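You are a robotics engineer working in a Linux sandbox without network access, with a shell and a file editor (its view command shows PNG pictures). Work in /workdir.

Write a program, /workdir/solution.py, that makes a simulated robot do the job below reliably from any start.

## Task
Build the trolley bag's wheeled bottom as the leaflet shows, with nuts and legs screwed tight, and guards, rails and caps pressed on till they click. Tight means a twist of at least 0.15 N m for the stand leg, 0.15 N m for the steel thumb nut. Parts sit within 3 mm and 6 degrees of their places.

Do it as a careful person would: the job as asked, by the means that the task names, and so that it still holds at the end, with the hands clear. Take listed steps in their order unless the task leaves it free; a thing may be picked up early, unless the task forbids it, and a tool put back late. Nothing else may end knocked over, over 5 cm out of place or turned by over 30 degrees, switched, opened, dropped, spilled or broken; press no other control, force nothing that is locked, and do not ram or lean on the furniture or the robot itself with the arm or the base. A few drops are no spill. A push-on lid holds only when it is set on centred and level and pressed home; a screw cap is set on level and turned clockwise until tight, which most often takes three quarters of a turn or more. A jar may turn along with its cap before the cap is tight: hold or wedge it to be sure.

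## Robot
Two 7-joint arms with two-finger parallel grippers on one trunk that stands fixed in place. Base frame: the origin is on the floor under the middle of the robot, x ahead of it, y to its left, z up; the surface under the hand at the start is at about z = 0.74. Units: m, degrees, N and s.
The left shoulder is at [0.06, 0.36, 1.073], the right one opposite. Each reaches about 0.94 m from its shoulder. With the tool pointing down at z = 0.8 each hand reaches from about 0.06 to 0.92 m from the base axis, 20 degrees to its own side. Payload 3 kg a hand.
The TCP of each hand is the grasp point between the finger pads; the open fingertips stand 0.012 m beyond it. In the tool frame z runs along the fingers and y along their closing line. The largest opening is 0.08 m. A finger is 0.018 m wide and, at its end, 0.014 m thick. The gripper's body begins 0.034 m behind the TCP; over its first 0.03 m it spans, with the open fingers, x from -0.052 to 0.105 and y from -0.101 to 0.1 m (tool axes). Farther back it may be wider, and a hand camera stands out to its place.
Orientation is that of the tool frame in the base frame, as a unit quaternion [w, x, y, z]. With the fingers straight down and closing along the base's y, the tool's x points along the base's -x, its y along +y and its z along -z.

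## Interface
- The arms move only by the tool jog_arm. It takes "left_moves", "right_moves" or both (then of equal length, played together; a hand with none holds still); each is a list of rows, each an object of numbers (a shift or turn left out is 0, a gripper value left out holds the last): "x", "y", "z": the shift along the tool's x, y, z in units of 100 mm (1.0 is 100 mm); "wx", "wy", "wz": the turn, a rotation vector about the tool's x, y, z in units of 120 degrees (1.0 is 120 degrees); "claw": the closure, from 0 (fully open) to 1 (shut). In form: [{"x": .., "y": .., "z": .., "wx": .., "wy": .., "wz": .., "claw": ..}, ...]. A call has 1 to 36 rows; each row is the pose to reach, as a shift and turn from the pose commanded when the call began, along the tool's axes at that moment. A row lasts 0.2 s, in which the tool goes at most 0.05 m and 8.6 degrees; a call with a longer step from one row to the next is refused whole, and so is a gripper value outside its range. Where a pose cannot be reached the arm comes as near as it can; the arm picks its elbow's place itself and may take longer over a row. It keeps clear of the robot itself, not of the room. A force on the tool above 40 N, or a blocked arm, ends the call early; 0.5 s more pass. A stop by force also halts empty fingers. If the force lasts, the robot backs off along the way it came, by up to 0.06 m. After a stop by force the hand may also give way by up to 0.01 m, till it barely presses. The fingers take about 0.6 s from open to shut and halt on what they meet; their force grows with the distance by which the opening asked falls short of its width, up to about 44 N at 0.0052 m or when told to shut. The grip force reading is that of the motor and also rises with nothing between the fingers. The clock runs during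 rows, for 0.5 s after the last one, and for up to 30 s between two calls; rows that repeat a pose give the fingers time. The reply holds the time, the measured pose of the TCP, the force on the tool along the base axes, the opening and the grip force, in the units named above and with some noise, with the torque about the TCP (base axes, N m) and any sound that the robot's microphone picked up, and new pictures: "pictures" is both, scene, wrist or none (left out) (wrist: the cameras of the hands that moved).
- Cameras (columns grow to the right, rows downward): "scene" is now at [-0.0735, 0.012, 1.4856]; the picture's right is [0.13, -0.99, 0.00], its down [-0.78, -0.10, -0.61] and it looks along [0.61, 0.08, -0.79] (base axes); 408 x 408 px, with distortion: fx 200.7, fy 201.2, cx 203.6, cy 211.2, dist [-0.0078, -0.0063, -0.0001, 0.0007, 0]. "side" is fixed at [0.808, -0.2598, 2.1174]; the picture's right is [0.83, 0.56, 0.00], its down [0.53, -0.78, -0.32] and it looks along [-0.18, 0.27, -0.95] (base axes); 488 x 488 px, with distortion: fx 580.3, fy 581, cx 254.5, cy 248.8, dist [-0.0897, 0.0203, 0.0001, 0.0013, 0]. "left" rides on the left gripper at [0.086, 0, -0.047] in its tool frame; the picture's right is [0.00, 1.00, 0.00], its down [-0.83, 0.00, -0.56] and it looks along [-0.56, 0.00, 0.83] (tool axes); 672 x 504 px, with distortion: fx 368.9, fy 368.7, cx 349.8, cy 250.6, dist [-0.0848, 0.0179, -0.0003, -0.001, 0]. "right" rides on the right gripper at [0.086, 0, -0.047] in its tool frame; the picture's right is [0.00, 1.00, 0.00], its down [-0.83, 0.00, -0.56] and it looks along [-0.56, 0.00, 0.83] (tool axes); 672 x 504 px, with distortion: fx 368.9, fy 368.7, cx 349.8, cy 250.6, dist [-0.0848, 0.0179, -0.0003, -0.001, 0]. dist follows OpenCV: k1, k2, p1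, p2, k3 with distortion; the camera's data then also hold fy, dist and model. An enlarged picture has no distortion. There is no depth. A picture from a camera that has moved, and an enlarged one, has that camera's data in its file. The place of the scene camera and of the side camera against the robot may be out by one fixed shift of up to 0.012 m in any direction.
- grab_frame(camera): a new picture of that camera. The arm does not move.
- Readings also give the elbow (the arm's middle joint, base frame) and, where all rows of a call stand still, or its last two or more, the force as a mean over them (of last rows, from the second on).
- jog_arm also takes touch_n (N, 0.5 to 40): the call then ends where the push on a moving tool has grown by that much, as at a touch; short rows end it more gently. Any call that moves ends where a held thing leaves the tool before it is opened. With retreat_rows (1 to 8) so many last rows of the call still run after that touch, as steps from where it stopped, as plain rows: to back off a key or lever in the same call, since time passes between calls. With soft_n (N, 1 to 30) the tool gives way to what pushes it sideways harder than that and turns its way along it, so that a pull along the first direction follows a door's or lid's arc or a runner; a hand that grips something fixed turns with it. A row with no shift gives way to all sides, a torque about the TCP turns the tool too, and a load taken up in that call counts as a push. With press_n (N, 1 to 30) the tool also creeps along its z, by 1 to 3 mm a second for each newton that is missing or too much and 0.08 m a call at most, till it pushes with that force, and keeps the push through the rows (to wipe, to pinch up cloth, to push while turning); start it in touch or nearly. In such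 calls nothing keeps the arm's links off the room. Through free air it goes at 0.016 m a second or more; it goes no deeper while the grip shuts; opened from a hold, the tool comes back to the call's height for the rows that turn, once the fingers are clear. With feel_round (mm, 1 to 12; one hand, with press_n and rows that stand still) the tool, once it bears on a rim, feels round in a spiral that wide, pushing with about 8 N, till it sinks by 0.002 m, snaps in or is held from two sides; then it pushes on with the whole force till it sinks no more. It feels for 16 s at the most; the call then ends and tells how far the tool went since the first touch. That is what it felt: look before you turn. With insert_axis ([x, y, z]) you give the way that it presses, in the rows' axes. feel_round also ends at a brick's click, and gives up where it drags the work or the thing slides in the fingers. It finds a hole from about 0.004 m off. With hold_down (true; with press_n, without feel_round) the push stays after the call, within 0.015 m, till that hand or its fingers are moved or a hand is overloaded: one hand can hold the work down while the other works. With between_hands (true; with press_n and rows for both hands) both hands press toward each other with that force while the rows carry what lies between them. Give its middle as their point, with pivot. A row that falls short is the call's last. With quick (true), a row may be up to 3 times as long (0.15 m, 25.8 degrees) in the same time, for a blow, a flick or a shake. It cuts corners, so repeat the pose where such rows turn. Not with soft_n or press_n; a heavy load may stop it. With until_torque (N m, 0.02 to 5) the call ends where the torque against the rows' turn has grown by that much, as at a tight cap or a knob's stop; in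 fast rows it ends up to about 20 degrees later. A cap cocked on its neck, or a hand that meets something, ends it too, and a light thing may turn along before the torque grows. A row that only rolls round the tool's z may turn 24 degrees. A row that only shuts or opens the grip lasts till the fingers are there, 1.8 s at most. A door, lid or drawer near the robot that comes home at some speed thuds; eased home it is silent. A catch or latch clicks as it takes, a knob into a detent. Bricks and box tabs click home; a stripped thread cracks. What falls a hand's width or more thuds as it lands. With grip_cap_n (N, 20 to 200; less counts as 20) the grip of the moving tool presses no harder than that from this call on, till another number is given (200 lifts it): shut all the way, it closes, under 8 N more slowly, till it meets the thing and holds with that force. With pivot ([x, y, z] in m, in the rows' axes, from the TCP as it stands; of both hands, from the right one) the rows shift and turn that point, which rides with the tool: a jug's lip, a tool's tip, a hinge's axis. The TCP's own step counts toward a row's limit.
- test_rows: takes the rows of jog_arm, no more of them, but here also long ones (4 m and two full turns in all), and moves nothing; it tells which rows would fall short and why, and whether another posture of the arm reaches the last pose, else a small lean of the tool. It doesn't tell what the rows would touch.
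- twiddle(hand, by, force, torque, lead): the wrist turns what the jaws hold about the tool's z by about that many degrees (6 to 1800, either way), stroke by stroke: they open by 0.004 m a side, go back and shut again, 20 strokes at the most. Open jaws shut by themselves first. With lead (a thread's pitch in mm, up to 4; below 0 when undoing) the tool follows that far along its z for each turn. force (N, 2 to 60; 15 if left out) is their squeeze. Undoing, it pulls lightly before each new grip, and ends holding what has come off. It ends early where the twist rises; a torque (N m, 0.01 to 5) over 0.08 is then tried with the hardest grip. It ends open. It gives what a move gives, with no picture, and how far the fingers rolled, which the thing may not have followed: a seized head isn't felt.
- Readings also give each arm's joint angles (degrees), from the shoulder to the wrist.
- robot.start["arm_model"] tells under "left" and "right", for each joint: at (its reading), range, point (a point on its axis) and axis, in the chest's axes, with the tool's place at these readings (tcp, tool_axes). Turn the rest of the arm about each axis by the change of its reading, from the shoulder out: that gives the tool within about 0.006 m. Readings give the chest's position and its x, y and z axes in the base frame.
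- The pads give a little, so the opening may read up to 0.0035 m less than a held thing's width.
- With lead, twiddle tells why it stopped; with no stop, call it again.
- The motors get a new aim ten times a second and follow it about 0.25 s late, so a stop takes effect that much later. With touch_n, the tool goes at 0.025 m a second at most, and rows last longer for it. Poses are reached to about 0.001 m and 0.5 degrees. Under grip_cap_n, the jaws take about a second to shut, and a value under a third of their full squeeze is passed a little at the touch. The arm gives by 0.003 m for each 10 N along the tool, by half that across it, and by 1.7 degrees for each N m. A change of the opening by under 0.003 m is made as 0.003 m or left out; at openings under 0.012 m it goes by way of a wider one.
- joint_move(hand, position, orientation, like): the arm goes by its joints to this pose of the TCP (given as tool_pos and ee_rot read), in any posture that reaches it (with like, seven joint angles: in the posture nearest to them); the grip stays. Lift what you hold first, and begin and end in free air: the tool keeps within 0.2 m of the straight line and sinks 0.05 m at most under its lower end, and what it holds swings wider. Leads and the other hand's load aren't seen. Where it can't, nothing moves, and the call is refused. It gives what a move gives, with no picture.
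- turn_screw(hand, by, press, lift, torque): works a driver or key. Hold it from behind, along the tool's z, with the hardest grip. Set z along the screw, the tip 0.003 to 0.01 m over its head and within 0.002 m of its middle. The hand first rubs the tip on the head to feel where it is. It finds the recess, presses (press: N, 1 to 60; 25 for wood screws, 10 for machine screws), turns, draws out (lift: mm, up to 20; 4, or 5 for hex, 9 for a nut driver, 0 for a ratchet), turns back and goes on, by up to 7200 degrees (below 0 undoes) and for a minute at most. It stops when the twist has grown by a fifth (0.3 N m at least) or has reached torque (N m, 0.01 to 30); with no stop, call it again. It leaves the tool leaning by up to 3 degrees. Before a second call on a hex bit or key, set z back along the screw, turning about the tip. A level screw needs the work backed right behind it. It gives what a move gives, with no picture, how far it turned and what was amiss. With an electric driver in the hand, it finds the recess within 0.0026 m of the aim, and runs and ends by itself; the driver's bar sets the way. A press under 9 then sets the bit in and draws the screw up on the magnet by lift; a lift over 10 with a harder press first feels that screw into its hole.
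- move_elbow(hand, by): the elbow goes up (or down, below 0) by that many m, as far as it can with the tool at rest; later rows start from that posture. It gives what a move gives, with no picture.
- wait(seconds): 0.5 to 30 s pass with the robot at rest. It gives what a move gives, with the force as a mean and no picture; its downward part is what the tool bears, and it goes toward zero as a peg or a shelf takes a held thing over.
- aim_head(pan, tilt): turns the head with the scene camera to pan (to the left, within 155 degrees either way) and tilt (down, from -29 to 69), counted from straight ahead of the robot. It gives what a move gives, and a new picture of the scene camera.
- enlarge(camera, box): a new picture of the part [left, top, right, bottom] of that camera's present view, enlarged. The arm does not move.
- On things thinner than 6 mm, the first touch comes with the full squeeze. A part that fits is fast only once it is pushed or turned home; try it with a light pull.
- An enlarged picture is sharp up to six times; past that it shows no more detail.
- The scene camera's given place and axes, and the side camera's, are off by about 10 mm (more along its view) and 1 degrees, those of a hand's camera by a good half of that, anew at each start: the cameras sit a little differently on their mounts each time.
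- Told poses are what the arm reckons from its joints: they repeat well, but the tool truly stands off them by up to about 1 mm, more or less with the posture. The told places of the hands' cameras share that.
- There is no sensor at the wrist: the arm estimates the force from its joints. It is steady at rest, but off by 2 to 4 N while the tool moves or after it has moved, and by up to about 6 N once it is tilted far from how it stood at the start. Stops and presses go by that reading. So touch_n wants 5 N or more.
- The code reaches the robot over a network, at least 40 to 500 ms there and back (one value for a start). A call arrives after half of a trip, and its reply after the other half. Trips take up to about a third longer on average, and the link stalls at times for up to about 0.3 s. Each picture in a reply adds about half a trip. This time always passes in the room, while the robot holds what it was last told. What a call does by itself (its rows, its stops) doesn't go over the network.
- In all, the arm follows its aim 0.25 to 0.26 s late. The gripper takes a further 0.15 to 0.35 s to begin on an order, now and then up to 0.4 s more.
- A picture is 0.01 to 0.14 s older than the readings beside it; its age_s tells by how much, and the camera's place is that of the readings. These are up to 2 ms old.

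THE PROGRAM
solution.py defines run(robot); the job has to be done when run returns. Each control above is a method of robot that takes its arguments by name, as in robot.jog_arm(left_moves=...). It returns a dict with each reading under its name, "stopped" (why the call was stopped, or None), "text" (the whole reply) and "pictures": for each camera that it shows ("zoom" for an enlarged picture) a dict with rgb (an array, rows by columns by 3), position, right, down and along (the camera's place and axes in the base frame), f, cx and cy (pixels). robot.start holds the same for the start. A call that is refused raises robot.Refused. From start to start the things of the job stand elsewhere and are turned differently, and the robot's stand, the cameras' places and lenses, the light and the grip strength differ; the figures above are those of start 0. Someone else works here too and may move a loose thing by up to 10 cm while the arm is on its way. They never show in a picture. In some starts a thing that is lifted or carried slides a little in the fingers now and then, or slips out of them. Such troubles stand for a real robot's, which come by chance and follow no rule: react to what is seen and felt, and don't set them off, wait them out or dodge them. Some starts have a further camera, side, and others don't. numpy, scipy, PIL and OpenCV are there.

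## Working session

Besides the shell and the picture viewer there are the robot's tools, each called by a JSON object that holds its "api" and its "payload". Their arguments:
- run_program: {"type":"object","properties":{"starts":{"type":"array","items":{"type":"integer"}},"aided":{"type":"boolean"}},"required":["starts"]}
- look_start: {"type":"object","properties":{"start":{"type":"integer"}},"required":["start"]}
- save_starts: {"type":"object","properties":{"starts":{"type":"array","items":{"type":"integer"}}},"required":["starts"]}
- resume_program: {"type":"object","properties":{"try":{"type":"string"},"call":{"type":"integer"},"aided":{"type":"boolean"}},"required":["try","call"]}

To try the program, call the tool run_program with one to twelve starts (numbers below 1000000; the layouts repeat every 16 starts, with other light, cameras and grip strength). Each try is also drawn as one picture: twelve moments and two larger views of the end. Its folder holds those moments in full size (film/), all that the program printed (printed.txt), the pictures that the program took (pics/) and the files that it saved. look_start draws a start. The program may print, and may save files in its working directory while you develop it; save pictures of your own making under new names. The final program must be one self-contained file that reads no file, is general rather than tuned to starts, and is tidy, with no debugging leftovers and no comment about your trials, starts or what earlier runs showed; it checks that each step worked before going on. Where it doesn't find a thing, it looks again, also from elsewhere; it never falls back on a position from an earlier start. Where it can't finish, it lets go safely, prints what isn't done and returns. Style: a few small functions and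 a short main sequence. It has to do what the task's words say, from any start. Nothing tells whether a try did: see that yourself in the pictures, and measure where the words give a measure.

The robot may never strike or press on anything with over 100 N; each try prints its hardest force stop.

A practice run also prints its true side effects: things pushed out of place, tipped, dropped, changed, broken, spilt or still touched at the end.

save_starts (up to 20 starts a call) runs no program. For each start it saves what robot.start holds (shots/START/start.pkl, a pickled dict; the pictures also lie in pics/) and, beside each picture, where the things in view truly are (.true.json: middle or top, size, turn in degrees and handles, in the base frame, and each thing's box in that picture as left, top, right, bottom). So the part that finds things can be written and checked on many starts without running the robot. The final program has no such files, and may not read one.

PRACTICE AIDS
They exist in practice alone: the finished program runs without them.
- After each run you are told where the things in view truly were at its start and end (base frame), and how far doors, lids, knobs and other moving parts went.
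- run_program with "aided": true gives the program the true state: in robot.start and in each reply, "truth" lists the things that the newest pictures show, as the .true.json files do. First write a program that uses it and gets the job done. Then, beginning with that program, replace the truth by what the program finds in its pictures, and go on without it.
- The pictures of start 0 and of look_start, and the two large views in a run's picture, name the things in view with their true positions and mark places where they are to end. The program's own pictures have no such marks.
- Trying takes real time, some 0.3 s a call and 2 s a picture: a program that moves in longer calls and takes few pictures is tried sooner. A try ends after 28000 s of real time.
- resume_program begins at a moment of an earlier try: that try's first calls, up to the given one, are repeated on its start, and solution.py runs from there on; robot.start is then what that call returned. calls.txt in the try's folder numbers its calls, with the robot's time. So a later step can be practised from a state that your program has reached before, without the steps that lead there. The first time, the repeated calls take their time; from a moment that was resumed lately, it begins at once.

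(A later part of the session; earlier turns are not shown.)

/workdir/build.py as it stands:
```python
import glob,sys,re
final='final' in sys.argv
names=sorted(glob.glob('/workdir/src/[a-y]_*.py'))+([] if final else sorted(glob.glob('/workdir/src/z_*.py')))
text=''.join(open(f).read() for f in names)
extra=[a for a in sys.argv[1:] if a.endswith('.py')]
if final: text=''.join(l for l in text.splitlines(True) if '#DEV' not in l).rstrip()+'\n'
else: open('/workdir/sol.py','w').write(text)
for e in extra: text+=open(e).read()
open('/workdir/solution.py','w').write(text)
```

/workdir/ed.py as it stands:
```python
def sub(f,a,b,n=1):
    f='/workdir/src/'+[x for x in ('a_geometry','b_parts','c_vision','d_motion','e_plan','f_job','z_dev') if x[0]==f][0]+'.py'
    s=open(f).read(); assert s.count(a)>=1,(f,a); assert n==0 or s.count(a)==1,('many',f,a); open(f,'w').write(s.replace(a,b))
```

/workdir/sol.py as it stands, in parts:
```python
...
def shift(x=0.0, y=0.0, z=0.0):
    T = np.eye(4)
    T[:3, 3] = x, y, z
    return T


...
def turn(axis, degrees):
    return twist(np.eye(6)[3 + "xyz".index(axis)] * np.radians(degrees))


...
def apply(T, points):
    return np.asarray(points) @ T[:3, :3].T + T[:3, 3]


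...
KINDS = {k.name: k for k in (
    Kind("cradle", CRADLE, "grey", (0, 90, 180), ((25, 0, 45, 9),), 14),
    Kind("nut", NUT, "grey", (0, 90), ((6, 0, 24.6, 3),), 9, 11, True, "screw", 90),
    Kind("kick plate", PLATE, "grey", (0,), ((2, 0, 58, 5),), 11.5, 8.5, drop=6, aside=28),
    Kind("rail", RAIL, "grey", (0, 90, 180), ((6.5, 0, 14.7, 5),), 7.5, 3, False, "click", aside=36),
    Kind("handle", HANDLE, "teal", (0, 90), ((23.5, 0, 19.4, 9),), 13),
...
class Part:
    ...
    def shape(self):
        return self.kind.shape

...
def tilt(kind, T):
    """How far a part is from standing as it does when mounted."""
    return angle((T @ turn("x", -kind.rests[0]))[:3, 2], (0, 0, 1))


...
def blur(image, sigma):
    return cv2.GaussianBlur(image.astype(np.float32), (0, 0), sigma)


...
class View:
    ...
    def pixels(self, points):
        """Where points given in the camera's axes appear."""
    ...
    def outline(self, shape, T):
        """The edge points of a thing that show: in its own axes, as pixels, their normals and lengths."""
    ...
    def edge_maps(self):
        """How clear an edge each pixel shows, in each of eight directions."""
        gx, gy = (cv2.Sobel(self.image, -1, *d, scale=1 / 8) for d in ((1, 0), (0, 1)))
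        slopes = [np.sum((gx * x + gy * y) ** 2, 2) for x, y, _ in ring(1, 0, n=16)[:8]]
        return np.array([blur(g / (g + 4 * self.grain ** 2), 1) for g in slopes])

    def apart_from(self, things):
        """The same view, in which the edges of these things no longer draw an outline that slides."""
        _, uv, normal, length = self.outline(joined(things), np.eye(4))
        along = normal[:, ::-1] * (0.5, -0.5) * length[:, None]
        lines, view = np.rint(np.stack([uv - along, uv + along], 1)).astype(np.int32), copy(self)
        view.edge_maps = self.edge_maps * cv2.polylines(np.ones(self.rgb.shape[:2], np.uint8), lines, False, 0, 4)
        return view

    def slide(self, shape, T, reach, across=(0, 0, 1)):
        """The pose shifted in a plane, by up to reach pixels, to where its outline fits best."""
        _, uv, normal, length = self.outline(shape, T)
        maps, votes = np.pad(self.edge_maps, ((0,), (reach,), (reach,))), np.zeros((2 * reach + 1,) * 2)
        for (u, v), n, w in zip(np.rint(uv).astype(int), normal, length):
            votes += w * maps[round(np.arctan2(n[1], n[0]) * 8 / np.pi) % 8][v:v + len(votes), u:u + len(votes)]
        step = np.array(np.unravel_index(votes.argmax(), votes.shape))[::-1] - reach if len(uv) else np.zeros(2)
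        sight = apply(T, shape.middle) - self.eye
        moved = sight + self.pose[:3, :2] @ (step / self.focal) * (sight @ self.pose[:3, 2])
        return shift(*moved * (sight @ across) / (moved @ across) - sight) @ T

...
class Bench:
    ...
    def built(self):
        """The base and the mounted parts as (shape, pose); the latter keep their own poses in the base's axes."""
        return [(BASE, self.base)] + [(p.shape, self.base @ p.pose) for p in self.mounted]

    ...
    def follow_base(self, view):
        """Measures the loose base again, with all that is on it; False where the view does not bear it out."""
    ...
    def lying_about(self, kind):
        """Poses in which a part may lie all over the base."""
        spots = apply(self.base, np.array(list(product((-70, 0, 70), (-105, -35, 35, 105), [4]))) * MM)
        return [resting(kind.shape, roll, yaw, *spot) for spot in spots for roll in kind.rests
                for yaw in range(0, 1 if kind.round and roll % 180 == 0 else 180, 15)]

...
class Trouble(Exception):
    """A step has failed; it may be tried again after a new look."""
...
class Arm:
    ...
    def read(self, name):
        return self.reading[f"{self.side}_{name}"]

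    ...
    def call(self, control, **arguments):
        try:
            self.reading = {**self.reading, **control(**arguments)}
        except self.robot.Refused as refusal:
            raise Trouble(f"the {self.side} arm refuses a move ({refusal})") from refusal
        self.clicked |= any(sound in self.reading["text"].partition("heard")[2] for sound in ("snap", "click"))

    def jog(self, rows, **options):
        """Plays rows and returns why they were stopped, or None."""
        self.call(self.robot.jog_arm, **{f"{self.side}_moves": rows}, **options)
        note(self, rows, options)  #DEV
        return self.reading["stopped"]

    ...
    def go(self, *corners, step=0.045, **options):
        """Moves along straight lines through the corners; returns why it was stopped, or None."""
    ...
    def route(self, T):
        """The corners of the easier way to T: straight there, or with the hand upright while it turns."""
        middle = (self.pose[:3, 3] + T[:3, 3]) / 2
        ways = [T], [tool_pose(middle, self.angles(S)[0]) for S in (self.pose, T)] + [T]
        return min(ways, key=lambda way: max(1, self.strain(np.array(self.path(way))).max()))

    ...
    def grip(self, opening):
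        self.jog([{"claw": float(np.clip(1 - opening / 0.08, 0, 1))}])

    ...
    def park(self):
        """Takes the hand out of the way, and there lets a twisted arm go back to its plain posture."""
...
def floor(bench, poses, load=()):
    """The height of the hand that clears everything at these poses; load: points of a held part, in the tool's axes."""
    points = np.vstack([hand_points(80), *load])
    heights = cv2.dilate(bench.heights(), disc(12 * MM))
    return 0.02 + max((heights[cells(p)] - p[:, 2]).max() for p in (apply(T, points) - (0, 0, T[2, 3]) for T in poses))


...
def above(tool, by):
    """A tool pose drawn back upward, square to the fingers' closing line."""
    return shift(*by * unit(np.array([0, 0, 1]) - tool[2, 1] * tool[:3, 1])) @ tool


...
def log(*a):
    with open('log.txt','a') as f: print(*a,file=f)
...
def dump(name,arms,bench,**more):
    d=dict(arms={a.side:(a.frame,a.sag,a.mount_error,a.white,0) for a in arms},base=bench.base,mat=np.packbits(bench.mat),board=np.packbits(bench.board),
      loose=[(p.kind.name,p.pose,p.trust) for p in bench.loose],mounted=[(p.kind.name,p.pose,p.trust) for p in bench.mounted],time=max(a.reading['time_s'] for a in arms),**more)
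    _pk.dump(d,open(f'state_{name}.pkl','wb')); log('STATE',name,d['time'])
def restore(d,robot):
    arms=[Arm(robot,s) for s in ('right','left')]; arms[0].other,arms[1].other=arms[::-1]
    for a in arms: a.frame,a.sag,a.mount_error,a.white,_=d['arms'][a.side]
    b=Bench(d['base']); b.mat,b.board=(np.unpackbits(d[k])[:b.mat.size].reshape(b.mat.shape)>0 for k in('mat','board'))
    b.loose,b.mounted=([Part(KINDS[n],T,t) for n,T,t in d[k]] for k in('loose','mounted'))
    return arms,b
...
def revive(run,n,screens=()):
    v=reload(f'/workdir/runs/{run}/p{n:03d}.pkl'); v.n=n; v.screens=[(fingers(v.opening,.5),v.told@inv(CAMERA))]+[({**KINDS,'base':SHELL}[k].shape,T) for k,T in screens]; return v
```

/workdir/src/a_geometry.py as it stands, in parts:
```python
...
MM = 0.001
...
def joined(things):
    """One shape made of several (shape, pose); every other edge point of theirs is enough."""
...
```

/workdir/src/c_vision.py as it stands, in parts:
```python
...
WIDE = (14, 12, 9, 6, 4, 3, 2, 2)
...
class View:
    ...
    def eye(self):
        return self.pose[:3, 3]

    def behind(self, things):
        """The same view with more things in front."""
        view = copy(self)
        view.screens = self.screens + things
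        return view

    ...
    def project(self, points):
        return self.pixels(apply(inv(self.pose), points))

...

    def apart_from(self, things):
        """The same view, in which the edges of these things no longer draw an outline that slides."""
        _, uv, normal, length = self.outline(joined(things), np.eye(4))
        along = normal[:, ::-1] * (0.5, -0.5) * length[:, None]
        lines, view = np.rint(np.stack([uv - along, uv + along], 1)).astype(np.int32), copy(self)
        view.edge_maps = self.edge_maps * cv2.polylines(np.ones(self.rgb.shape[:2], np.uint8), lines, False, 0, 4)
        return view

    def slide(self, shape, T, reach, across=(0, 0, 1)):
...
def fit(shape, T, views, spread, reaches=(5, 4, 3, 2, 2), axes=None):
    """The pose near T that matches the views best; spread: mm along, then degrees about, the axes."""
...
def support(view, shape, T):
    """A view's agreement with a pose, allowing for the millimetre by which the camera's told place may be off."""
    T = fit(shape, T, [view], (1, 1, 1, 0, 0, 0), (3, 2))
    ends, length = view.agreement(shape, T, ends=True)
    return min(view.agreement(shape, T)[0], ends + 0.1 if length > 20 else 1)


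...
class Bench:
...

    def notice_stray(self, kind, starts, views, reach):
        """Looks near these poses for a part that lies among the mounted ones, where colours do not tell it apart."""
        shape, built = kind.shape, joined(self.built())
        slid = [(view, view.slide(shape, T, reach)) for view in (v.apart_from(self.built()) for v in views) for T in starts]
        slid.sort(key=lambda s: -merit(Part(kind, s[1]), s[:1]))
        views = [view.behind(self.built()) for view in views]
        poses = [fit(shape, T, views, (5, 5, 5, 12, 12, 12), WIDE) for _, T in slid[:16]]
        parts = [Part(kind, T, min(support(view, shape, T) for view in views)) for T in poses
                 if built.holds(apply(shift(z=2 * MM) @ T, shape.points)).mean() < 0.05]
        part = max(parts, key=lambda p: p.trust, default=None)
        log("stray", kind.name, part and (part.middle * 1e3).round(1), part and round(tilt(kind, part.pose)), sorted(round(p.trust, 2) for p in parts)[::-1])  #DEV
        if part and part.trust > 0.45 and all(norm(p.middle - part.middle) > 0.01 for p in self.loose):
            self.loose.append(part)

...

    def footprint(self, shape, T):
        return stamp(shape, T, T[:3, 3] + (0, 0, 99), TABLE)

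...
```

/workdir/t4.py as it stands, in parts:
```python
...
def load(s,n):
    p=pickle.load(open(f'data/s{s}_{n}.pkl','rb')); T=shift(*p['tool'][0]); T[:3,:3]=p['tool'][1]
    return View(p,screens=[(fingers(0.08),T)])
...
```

View /workdir/v/a.png

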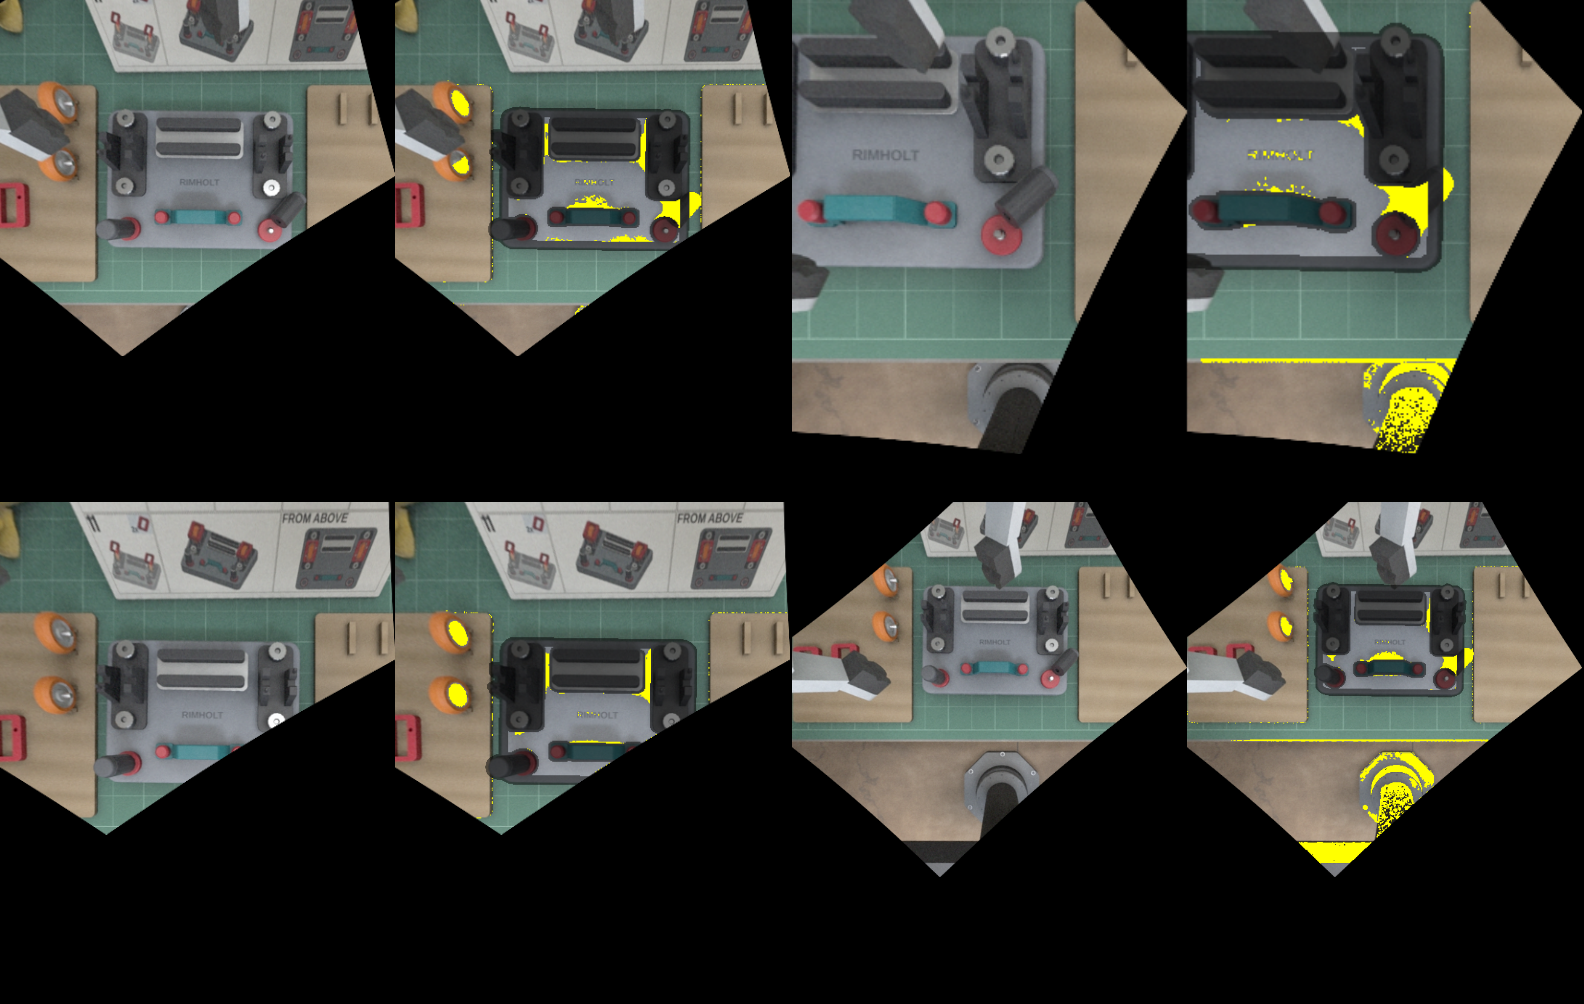

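```bash
cd /workdir && python3 - <<'E'
from ed import sub
sub('c','''    def slide(self, shape, T, reach, across=(0, 0, 1)):
        """The pose shifted in a plane, by up to reach pixels, to where its outline fits best."""
        _, uv, normal, length = self.outline(shape, T)
        maps, votes = np.pad(self.edge_maps, ((0,), (reach,), (reach,))), np.zeros((2 * reach + 1,) * 2)
        for (u, v), n, w in zip(np.rint(uv).astype(int), normal, length):
            votes += w * maps[round(np.arctan2(n[1], n[0]) * 8 / np.pi) % 8][v:v + len(votes), u:u + len(votes)]
        step = np.array(np.unravel_index(votes.argmax(), votes.shape))[::-1] - reach if len(uv) else np.zeros(2)
''','''    def votes(self, shape, T, reach):
        """The share of a thing's outline that lies on edges, for each shift of it by up to reach pixels."""
        _, uv, normal, length = self.outline(shape, T)
        maps, votes = np.pad(self.edge_maps, ((0,), (reach,), (reach,))), np.zeros((2 * reach + 1,) * 2)
        for (u, v), n, w in zip(np.rint(uv).astype(int), normal, length):
            votes += w * maps[round(np.arctan2(n[1], n[0]) * 8 / np.pi) % 8][v:v + len(votes), u:u + len(votes)]
        return votes / (length.sum() + 30)

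    def slide(self, shape, T, reach, across=(0, 0, 1)):
        """The pose shifted in a plane, by up to reach pixels, to where its outline fits best."""
        votes = self.votes(shape, T, reach)
        step = (np.array(np.unravel_index(votes.argmax(), votes.shape))[::-1] - reach) * votes.any()
''')
E
python3 build.py; cat > t47.py <<'E'
from sol import *
import sol,sys,pickle,time
class R: start={}
run,state,name='024_start35',15,'leg'
arms,b=restore(pickle.load(open(f'runs/{run}/state_{state}.pkl','rb')),R)
k=KINDS[name]
for n in (250,251,252,256):
    v=revive(run,n); b.follow_base(v); a=v.apart_from(b.built())
    S=[a.slide(k.shape,T,55) for T in b.lying_about(k)]
    sc=[a.votes(k.shape,T,1).max() for T in S]
    print(n,[(round(sc[i],2),tuple((apply(S[i],k.shape.middle)*1e3).round().astype(int)[:2]),round(tilt(k,S[i]))) for i in np.argsort(sc)[::-1][:10]])
    if n==250: cv2.imwrite('v/a.png',np.uint8(255*np.hstack([v.edge_maps.max(0),a.edge_maps.max(0)])))
E
python3 t47.py
```

```text
250 [(0.27, (639, 186), 0), (0.27, (637, 182), 180), (0.25, (733, 183), 90), (0.24, (713, 184), 0), (0.23, (654, 184), 90), (0.21, (709, 179), 180), (0.2, (630, 181), 90), (0.2, (636, 181), 90), (0.2, (764, 41), 90), (0.19, (732, 182), 90)]
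251 [(0.33, (640, 193), 180), (0.28, (630, 201), 90), (0.26, (620, 141), 0), (0.21, (638, 195), 90), (0.2, (735, 61), 0), (0.19, (632, 192), 90), (0.18, (739, 48), 90), (0.18, (619, 126), 0), (0.17, (731, 150), 90), (0.17, (723, 140), 0)]
252 [(0.28, (553, 127), 90), (0.24, (561, 129), 90), (0.23, (725, 76), 0), (0.22, (732, -116), 90), (0.22, (722, -129), 90), (0.2, (756, 138), 90), (0.2, (556, 129), 90), (0.19, (550, 126), 90), (0.18, (581, -113), 90), (0.18, (735, -122), 90)]
256 [(0.26, (626, 188), 180), (0.26, (634, 196), 0), (0.24, (764, 122), 0), (0.23, (645, 188), 90), (0.23, (566, -124), 90), (0.23, (638, 187), 90), (0.22, (644, 189), 90), (0.22, (727, 186), 90), (0.22, (727, 188), 90), (0.22, (705, 187), 180)]
```

View /workdir/v/a.png

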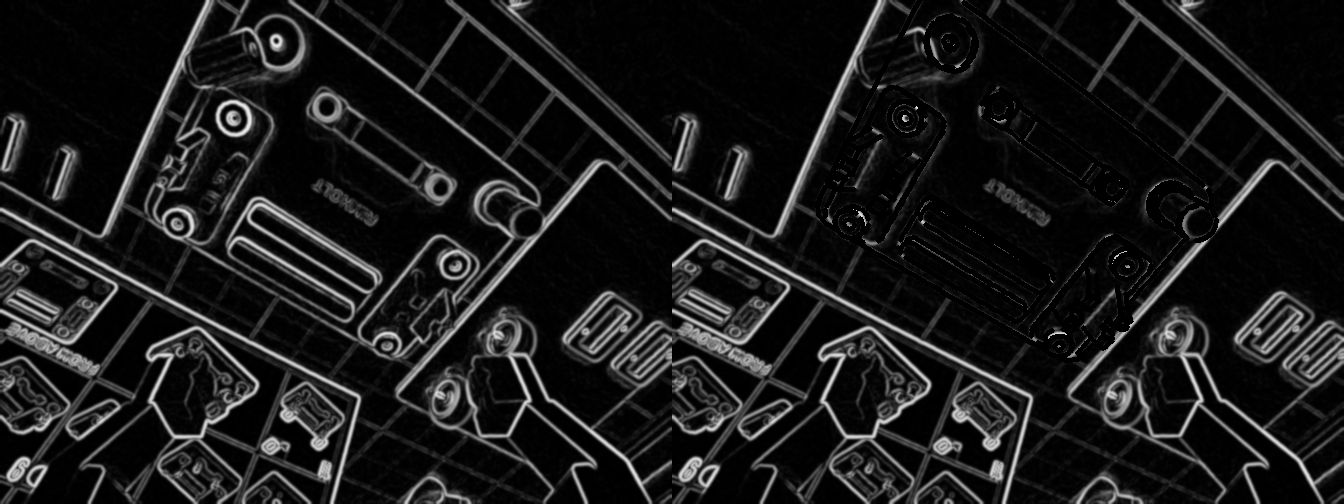

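```bash
cd /workdir && python3 - <<'E'
from ed import sub
sub('c','''    def apart_from(self, things):
        """The same view, in which the edges of these things no longer draw an outline that slides."""
        _, uv, normal, length = self.outline(joined(things), np.eye(4))
        along = normal[:, ::-1] * (0.5, -0.5) * length[:, None]
        lines, view = np.rint(np.stack([uv - along, uv + along], 1)).astype(np.int32), copy(self)
        view.edge_maps = self.edge_maps * cv2.polylines(np.ones(self.rgb.shape[:2], np.uint8), lines, False, 0, 4)
        return view
''','''    def upon(self, shape):
        """The same view, whose edge maps keep only what shows upon a thing and is not its own outline."""
        _, uv, normal, length = self.outline(shape, np.eye(4))
        along, mask = normal[:, ::-1] * (0.5, -0.5) * length[:, None], np.zeros(self.rgb.shape[:2], np.uint8)
        cv2.fillConvexPoly(mask, cv2.convexHull(self.project(shape.points).astype(np.int32)), 1)
        mask = cv2.dilate(mask, np.ones((15, 15)))
        cv2.polylines(mask, np.rint(np.stack([uv - along, uv + along], 1)).astype(np.int32), False, 0, 3)
        view = copy(self)
        view.edge_maps = np.sqrt(self.edge_maps) * mask
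        return view
''')
E
python3 build.py; sed -i 's/v.apart_from(b.built())/v.upon(joined(b.built()))/' t47.py; python3 t47.py;  sed -i 's/np.sqrt(self.edge_maps) \* mask/self.edge_maps * mask/' src/c_vision.py; python3 build.py; python3 t47.py
```

```text
250 [(0.31, (590, 152), 90), (0.27, (592, 152), 90), (0.27, (570, -95), 0), (0.25, (663, 153), 90), (0.24, (570, -95), 180), (0.24, (582, -108), 90), (0.23, (622, 180), 90), (0.23, (588, 149), 90), (0.23, (573, 141), 90), (0.23, (587, 149), 90)]
251 [(0.36, (614, 136), 0), (0.33, (632, 181), 90), (0.32, (619, 126), 0), (0.3, (618, 132), 180), (0.3, (628, 179), 90), (0.28, (554, 144), 0), (0.25, (624, 132), 90), (0.25, (621, 139), 90), (0.24, (617, 134), 90), (0.24, (608, 102), 180)]
252 [(0.31, (557, 129), 90), (0.31, (561, 129), 90), (0.3, (550, 126), 90), (0.28, (545, -93), 90), (0.27, (559, -100), 0), (0.27, (532, -91), 90), (0.26, (544, 121), 90), (0.25, (687, 119), 0), (0.25, (545, -92), 90), (0.24, (547, -101), 90)]
256 [(0.3, (563, -92), 0), (0.24, (558, -87), 90), (0.24, (547, -80), 90), (0.24, (547, -91), 90), (0.24, (577, -109), 90), (0.23, (566, -98), 180), (0.22, (548, -77), 90), (0.22, (566, -105), 90), (0.22, (580, -101), 90), (0.22, (573, -94), 90)]
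250 [(0.21, (590, 152), 90), (0.17, (593, 151), 90), (0.16, (663, 153), 90), (0.15, (622, 180), 90), (0.15, (573, 179), 90), (0.15, (580, 182), 90), (0.15, (690, 181), 90), (0.14, (570, -95), 0), (0.14, (577, 159), 0), (0.13, (582, -108), 90)]
251 [(0.33, (640, 193), 180), (0.28, (630, 201), 90), (0.26, (620, 141), 0), (0.21, (638, 195), 90), (0.19, (632, 192), 90), (0.18, (619, 126), 0), (0.18, (718, 148), 90), (0.17, (731, 150), 90), (0.17, (631, 173), 90), (0.17, (716, 145), 90)]
252 [(0.28, (553, 127), 90), (0.24, (561, 129), 90), (0.2, (556, 129), 90), (0.19, (550, 126), 90), (0.17, (539, 119), 90), (0.16, (544, 123), 90), (0.15, (532, -91), 90), (0.14, (686, 119), 0), (0.14, (566, 128), 90), (0.13, (545, -93), 90)]
256 [(0.19, (563, -92), 0), (0.13, (579, -111), 90), (0.13, (581, -100), 90), (0.12, (581, -101), 90), (0.11, (584, -110), 90), (0.11, (558, -87), 90), (0.11, (569, -102), 180), (0.11, (578, -107), 90), (0.1, (550, -126), 90), (0.1, (546, -77), 90)]
```

```bash
cd /workdir && cat > t47.py <<'E'
from sol import *
import sol,sys,pickle,time
class R: start={}
sol.log=lambda *a:None; sol.record=lambda *a:None
run,state,name='024_start35',15,'leg'
arms,b=restore(pickle.load(open(f'runs/{run}/state_{state}.pkl','rb')),R)
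k=KINDS[name]
for n in (250,251,252,256):
    v=revive(run,n); b.follow_base(v); a=v.upon(joined(b.built()))
    sal=blur(a.edge_maps.max(0),9); 
    pk=np.argwhere((sal==cv2.dilate(sal,np.ones((31,31))))&(sal>0.01)); pk=sorted(pk,key=lambda p:-sal[tuple(p)])[:6]
    print(n,'true px',v.project(np.array([[.582,-.114,.785]])).round(),[(tuple(p[::-1]),round(float(sal[tuple(p)]),3)) for p in pk])
    t=time.time()
    P=[shift(.57,-.1,.785)@turn('z',y)@turn('x',90+t)@shift(*-k.shape.middle) for y in range(0,360,10) for t in (-15,0,15)]
    S=[a.slide(k.shape,T,35) for T in P]
    sc=[a.votes(k.shape,T,1).max() for T in S]
    print('  ',round(time.time()-t,1),[(round(sc[i],2),tuple((apply(S[i],k.shape.middle)*1e3).round().astype(int)[:2]),round(tilt(k,S[i]))) for i in np.argsort(sc)[::-1][:6]])
E
python3 t47.py
```

```text
250 true px [[222.  60.]] [((511, 262), 0.231), ((476, 302), 0.223), ((443, 341), 0.141), ((245, 33), 0.136), ((336, 195), 0.133), ((259, 77), 0.125)]
   0.9 [(0.16, (572, -105), 90), (0.16, (582, -113), 105), (0.15, (545, -87), 75), (0.14, (580, -112), 105), (0.14, (580, -112), 90), (0.14, (581, -111), 105)]
251 true px [[267. 177.]] [((385, 503), 0.439), ((165, 357), 0.28), ((470, 408), 0.264), ((470, 372), 0.181), ((311, 348), 0.169), ((275, 503), 0.148)]
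   0.9 [(0.14, (581, -113), 90), (0.14, (582, -113), 105), (0.13, (580, -112), 90), (0.12, (577, -108), 75), (0.12, (581, -111), 90), (0.11, (572, -101), 90)]
252 true px [[308. 250.]] [((522, 362), 0.285), ((671, 167), 0.251), ((505, 277), 0.216), ((546, 274), 0.194), ((368, 389), 0.165), ((635, 370), 0.157)]
   1.2 [(0.16, (576, -107), 105), (0.15, (584, -114), 105), (0.13, (575, -105), 105), (0.13, (584, -107), 75), (0.13, (578, -109), 75), (0.13, (572, -103), 90)]
256 true px [[186. 171.]] [((206, 359), 0.157), ((207, 158), 0.14), ((268, 285), 0.107), ((158, 239), 0.091), ((435, 312), 0.078), ((148, 306), 0.077)]
   1.1 [(0.19, (579, -112), 75), (0.17, (579, -112), 105), (0.17, (582, -113), 105), (0.17, (577, -109), 75), (0.16, (577, -109), 90), (0.15, (581, -109), 75)]
```

```bash
cd /workdir && cp src/c_vision.py /tmp/c_search.py && python3 - <<'E'
from ed import sub
import re
s=open('src/c_vision.py').read()
a=s.index('    def upon(self, shape):'); b=s.index('    def slide(self')
s=s[:a]+s[b:]
s=s.replace('''        votes = self.votes(shape, T, reach)
        step = (np.array(np.unravel_index(votes.argmax(), votes.shape))[::-1] - reach) * votes.any()
''','''        _, uv, normal, length = self.outline(shape, T)
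        maps, votes = np.pad(self.edge_maps, ((0,), (reach,), (reach,))), np.zeros((2 * reach + 1,) * 2)
        for (u, v), n, w in zip(np.rint(uv).astype(int), normal, length):
            votes += w * maps[round(np.arctan2(n[1], n[0]) * 8 / np.pi) % 8][v:v + len(votes), u:u + len(votes)]
        step = (np.array(np.unravel_index(votes.argmax(), votes.shape))[::-1] - reach) * votes.any()
''')
a=s.index('    def notice_stray('); b=s.index('    def footprint(')
s=s[:a]+'''    def notice_stray(self, seat, views):
        """Looks for a part that has missed its seat and lies near it, where colours may not tell it apart."""
        views, place = [view.behind(self.built()) for view in views], self.base @ seat.pose
        poses = [fit(seat.shape, view.slide(seat.shape, shift(z=z * MM) @ place, 90), views, (5, 5, 3, 10, 10, 10), WIDE)
                 for view in views for z in np.linspace(0, seat.kind.lead, 3)]
        shares = [min(support(view, seat.shape, T) for view in views) for T in poses]
        pose, share = poses[np.argmax(shares)], max(shares)
        log("stray", seat.kind.name, ((pose - place)[:3, 3] * 1e3).round(1), round(share, 2))  #DEV
        if share > 0.45 and all(norm(p.pose[:3, 3] - pose[:3, 3]) > 0.01 for p in self.loose):
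            self.loose.append(Part(seat.kind, pose, share))

'''+s[b:]
open('src/c_vision.py','w').write(s)
E
cat > e21.py <<'E'

# fault injection: drops
_hover=hover; _done=set(); _rng=[None]; _off=[0]
def hover(bench,kind,move,held):
    arm=move.arm
    if _rng[0] is None: _rng[0]=np.random.default_rng(int(abs(bench.base[0,3])*1e7)%100000)
    rng=_rng[0]; key=len(bench.mounted)
    if key not in _done and (move.final or rng.random()<0.4):
        _done.add(key)
        if rng.random()<(0.55 if kind.colour=='grey' else 0.4):
            arm.go(above(arm.pose,0.02))
            T=shift(z=(kind.lead+22)*MM)@bench.base@move.goal@inv(held); load=apply(held,kind.shape.points)
            h=min(1.05,floor(bench,[arm.pose,*arm.path(arm.route(T),0.02)],load)+0.015)
            arm.other.park()
            path=arm.path([*(shift(z=max(0,h-S[2,3]))@S for S in (arm.pose,*arm.route(T))),T])
            k=int(rng.random()**0.7*len(path))
            if k>15: arm.jog(arm.rows(path[:k-8])); path=path[k-8:]; k=8
            rows=arm.rows(path[:k+2]); rows[max(0,k-1)]['claw']=max(0,1-(move.grasp.width+8)/80)
            arm.jog(rows); log('INJECT',kind.name,((arm.pose[:3,3]-bench.base[:3,3])*1e3).round()); arm.grip(0)
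            arm.call(arm.robot.wait,seconds=2)
            raise Trouble('injected drop')
    return _hover(bench,kind,move,held)
_keep=keep
def keep(arm,view):
    _keep(arm,view)
    with open('truth.pkl','ab') as f: _pk.dump((SHOTS[0],arm.reading.get('truth')),f)
E
python3 build.py e21.py
```

```text
(no output)
```

{"api": "run_program", "payload": {"starts": [0,4,6,8,9,13,17,18,19,21,23,26], "aided": true}}

```text
start 0: the program ran to its end; ended at 5481 s after 2466 calls; force stops 0; side effects: none; picture: runs/025_start0/film.png
truly, at the start (base frame, m): wheel cradle middle [0.665, 0.508, 0.772], turned -90.0 degrees; trolley wheel middle [0.69, 0.332, 0.776], turned 11.0 degrees; red leg collar middle [0.439, 0.572, 0.744], turned -5.0 degrees; wheel cradle middle [0.665, 0.42, 0.772], turned -90.0 degrees; trolley wheel middle [0.6, 0.332, 0.776], turned 11.0 degrees; red leg collar middle [0.415, 0.386, 0.752], turned -107.0 degrees; kick plate middle [0.695, -0.135, 0.758], turned -90.0 degrees; teal grab handle middle [0.519, -0.135, 0.762], turned -90.0 degrees; steel thumb nut middle [0.712, -0.265, 0.754], turned -11.0 degrees; steel thumb nut middle [0.426, -0.203, 0.754], turned -157.0 degrees; steel thumb nut middle [0.508, -0.315, 0.746], turned -44.0 degrees; steel thumb nut middle [0.424, -0.248, 0.754], turned -40.0 degrees; red wheel guard middle [0.532, 0.508, 0.752], turned -90.0 degrees; red wheel guard middle [0.532, 0.42, 0.752], turned -90.0 degrees; stand leg middle [0.521, 0.306, 0.762], turned -109.0 degrees; stand leg middle [0.447, 0.332, 0.774], turned 90.0 degrees
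truly, at the end (base frame, m): wheel cradle middle [0.615, 0.228, 0.792], turned -91.0 degrees; trolley wheel middle [0.702, 0.284, 0.764], turned 57.0 degrees; red leg collar middle [0.499, 0.013, 0.772], turned -109.0 degrees; wheel cradle middle [0.651, 0.393, 0.772], turned 89.0 degrees; trolley wheel middle [0.613, 0.301, 0.768], turned 91.0 degrees; red leg collar middle [0.503, 0.23, 0.772], turned -119.0 degrees; kick plate middle [0.639, 0.12, 0.77], turned -91.0 degrees; teal grab handle middle [0.519, 0.122, 0.782], turned -91.0 degrees; steel thumb nut middle [0.565, 0.229, 0.779], turned -31.0 degrees; steel thumb nut middle [0.665, 0.228, 0.779], turned -60.0 degrees; steel thumb nut middle [0.562, 0.013, 0.774], turned -13.0 degrees; steel thumb nut middle [0.663, 0.012, 0.779], turned 70.0 degrees; red wheel guard middle [0.615, 0.228, 0.814], turned -91.0 degrees; red wheel guard middle [0.617, 0.246, 0.777], turned -91.0 degrees; stand leg middle [0.502, 0.229, 0.803], turned 26.0 degrees; stand leg middle [0.5, 0.013, 0.803], turned 113.0 degrees
Trying again: injected drop.
Trying again: no cradle is to be seen.
Trying again: there is no way to bring the cradle to its place.
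Trying again: there is no way to bring the cradle to its place.
Trying again: there is no way to bring the cradle to its place.
Trying again: there is no way to bring the cradle to its place.
Trying again: there is no way to bring the cradle to its place.
Trying again: injected drop.
Trying again: injected drop.
Trying again: injected drop.
Trying again: the nut is not on its thread.
Trying again: the nut is no longer where it was.
Trying again: the nut is not on its thread.
Trying again: the nut is not on its thread.
Trying again: the nut is not on its thread.
Trying again: injected drop.
Trying again: the handle is not where it was seen.
Trying again: there is no way to bring the handle to its place.
Trying again: there is no way to bring the handle to its place.
Trying again: there is no way to bring the handle to its place.
Trying again: injected drop.
Trying again: there is no way to bring the wheel to its place.
Trying again: there is no way to bring the wheel to its place.
Trying again: there is no way to bring the wheel to its place.
Trying again: there is no way to bring the wheel to its place.
Trying again: there is no way to bring the wheel to its place.
Trying again: there is no way to bring the wheel to its place.
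Trying again: there is no way to bring the wheel to its place.
Trying again: there is no way to bring the wheel to its place.
Trying again: there is no way to bring the wheel to its place.
Trying again: there is no way to bring the wheel to its place.
Trying again: there is no way to bring the wheel to its place.
Trying again: there is no way to bring the wheel to its place.
Trying again: injected drop.
Trying again: there is no way to bring the guard to its place.
Trying again: there is no way to bring the guard to its place.
Trying again: there is no way to bring the guard to its place.
Trying again: there is no way to bring the guard to its place.
Trying again: there is no way to bring the guard to its place.
Trying again: there is no way to bring the guard to its place.
Trying again: there is no way to bring the guard to its place.

start 4: the program ran to its end; ended at 10445 s after 5430 calls; force stops 5, the hardest at 48 N; side effects: none; picture: runs/025_start4/film.png
truly, at the start (base frame, m): wheel cradle middle [0.715, 0.308, 0.772], turned -90.0 degrees; trolley wheel middle [0.74, 0.132, 0.776], turned 8.0 degrees; red leg collar middle [0.492, 0.356, 0.749], turned -11.0 degrees; wheel cradle middle [0.715, 0.22, 0.772], turned -90.0 degrees; trolley wheel middle [0.65, 0.132, 0.776], turned 8.0 degrees; red leg collar middle [0.467, 0.271, 0.752], turned -117.0 degrees; kick plate middle [0.745, -0.335, 0.758], turned -90.0 degrees; teal grab handle middle [0.567, -0.358, 0.762], turned -113.0 degrees; steel thumb nut middle [0.723, -0.495, 0.75], turned 128.0 degrees; steel thumb nut middle [0.463, -0.485, 0.752], turned -108.0 degrees; steel thumb nut middle [0.604, -0.459, 0.754], turned 106.0 degrees; steel thumb nut middle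 [0.549, -0.509, 0.746], turned 137.0 degrees; red wheel guard middle [0.594, 0.309, 0.752], turned 28.0 degrees; red wheel guard middle [0.582, 0.22, 0.752], turned -90.0 degrees; stand leg middle [0.553, 0.092, 0.761], turned -77.0 degrees; stand leg middle [0.464, 0.17, 0.761], turned 79.0 degrees
truly, at the end (base frame, m): wheel cradle middle [0.678, 0.208, 0.772], turned 93.0 degrees; trolley wheel middle [0.669, 0.028, 0.802], turned 179.0 degrees; red leg collar middle [0.554, 0.028, 0.772], turned 48.0 degrees; wheel cradle middle [0.668, 0.027, 0.792], turned -91.0 degrees; trolley wheel middle [0.667, -0.188, 0.795], turned 0.0 degrees; red leg collar middle [0.552, -0.187, 0.772], turned -148.0 degrees; kick plate middle [0.69, -0.081, 0.77], turned -90.0 degrees; teal grab handle middle [0.571, -0.079, 0.782], turned -91.0 degrees; steel thumb nut middle [0.672, -0.127, 0.778], turned 141.0 degrees; steel thumb nut middle [0.616, -0.188, 0.774], turned 159.0 degrees; steel thumb nut middle [0.617, 0.028, 0.779], turned 112.0 degrees; steel thumb nut middle [0.717, 0.027, 0.779], turned -165.0 degrees; red wheel guard middle [0.668, 0.027, 0.814], turned 89.0 degrees; red wheel guard middle [0.675, -0.188, 0.799], turned -90.0 degrees; stand leg middle [0.489, -0.112, 0.754], turned -90.0 degrees; stand leg middle [0.554, 0.028, 0.803], turned 143.0 degrees
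wn to the part.
Trying again: no cradle is to be seen.
Trying again: no cradle is to be seen.
Trying again: no cradle is to be seen.
Trying again: the cradle is no longer where it was.
Trying again: there is no way to bring the cradle to its place.
Trying again: there is no way to bring the cradle to its place.
Trying again: injected drop.
Trying again: the nut does not get tight.
Trying again: the nut does not get tight.
Trying again: the nut does not get tight.
Trying again: the nut does not get tight.
Trying again: the nut does not get tight.
Trying again: injected drop.
Trying again: the nut is not where it was seen.
Trying again: the nut is no longer where it was.
Trying again: the nut is no longer where it was.
Trying again: the nut is not where it was seen.
Trying again: the nut cannot be made out.
Trying again: the nut is not on its thread.
Trying again: the nut is not on its thread.
Trying again: the nut is not where it was seen.
Trying again: the nut is no longer where it was.
Trying again: the nut is not on its thread.
Trying again: the nut is not on its thread.
Trying again: the rail is not where it was seen.
Trying again: injected drop.
Trying again: the rail is not where it was seen.
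Trying again: the rail is not where it was seen.
Trying again: the rail is no longer where it was.
Trying again: the rail is not where it was seen.
Trying again: the rail is not where it was seen.
Trying again: the rail has slipped in the fingers.
Trying again: the rail is not where it was seen.
Trying again: the rail is not where it was seen.
Trying again: the rail is not where it was seen.
Trying again: the rail is not where it was seen.
Trying again: injected drop.
Trying again: the leg is not where it was seen.
Trying again: the leg is not where it was seen.
Trying again: the leg is not where it was seen.
Trying again: the leg is not where it was seen.
Trying again: injected drop.
Trying again: the leg is no longer where it was.
Trying again: the wheel does not sit in its place.
Trying again: the wheel does not sit in its place.
Trying again: the wheel does not sit in its place.
Trying again: the wheel does not sit in its place.
Trying again: the wheel does not sit in its place.
Trying again: the wheel does not sit in its place.
Trying again: the part does not click home.
Trying again: no guard is to be seen.
Trying again: no guard is to be seen.
Trying again: no guard is to be seen.
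Trying again: no guard is to be seen.
Trying again: no guard is to be seen.

start 6: the program ran to its end; ended at 5267 s after 2393 calls; force stops 0; side effects: trolley nut on the floor; picture: runs/025_start6/film.png
truly, at the start (base frame, m): wheel cradle middle [0.815, 0.508, 0.772], turned -90.0 degrees; trolley wheel middle [0.84, 0.332, 0.776], turned 2.0 degrees; red leg collar middle [0.567, 0.479, 0.752], turned 1.0 degrees; wheel cradle middle [0.885, 0.436, 0.772], turned -97.0 degrees; trolley wheel middle [0.75, 0.332, 0.776], turned 3.0 degrees; red leg collar middle [0.581, 0.583, 0.744], turned -133.0 degrees; kick plate middle [0.845, -0.135, 0.758], turned -90.0 degrees; teal grab handle middle [0.669, -0.135, 0.762], turned -90.0 degrees; steel thumb nut middle [0.85, -0.291, 0.752], turned -178.0 degrees; steel thumb nut middle [0.661, -0.318, 0.746], turned 97.0 degrees; steel thumb nut middle [0.572, -0.268, 0.754], turned 28.0 degrees; steel thumb nut middle [0.629, -0.255, 0.754], turned 90.0 degrees; red wheel guard middle [0.689, 0.531, 0.752], turned 22.0 degrees; red wheel guard middle [0.682, 0.42, 0.752], turned -90.0 degrees; stand leg middle [0.757, 0.427, 0.762], turned -72.0 degrees; stand leg middle [0.616, 0.342, 0.762], turned -55.0 degrees
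truly, at the end (base frame, m): wheel cradle middle [0.762, 0.229, 0.792], turned -91.0 degrees; trolley wheel middle [0.763, 0.011, 0.795], turned 179.0 degrees; red leg collar middle [0.649, 0.232, 0.772], turned -15.0 degrees; wheel cradle middle [0.834, 0.392, 0.772], turned 92.0 degrees; trolley wheel middle [0.762, 0.229, 0.802], turned -1.0 degrees; red leg collar middle [0.643, 0.016, 0.772], turned 135.0 degrees; kick plate middle [0.785, 0.12, 0.77], turned -91.0 degrees; teal grab handle middle [0.665, 0.124, 0.782], turned -91.0 degrees; steel thumb nut middle [0.806, 0.011, 0.779], turned -150.0 degrees; steel thumb nut middle [0.712, 0.23, 0.779], turned 62.0 degrees; steel thumb nut middle [1.013, -1.348, 0.012], turned -35.0 degrees; steel thumb nut middle [0.812, 0.227, 0.779], turned 154.0 degrees; red wheel guard middle [0.762, 0.229, 0.814], turned 89.0 degrees; red wheel guard middle [0.755, 0.012, 0.799], turned -91.0 degrees; stand leg middle [0.649, 0.231, 0.803], turned 80.0 degrees; stand leg middle [0.644, 0.015, 0.803], turned 65.0 degrees
Trying again: injected drop.
Trying again: no cradle is to be seen.
Trying again: no cradle is to be seen.
Trying again: no cradle is to be seen.
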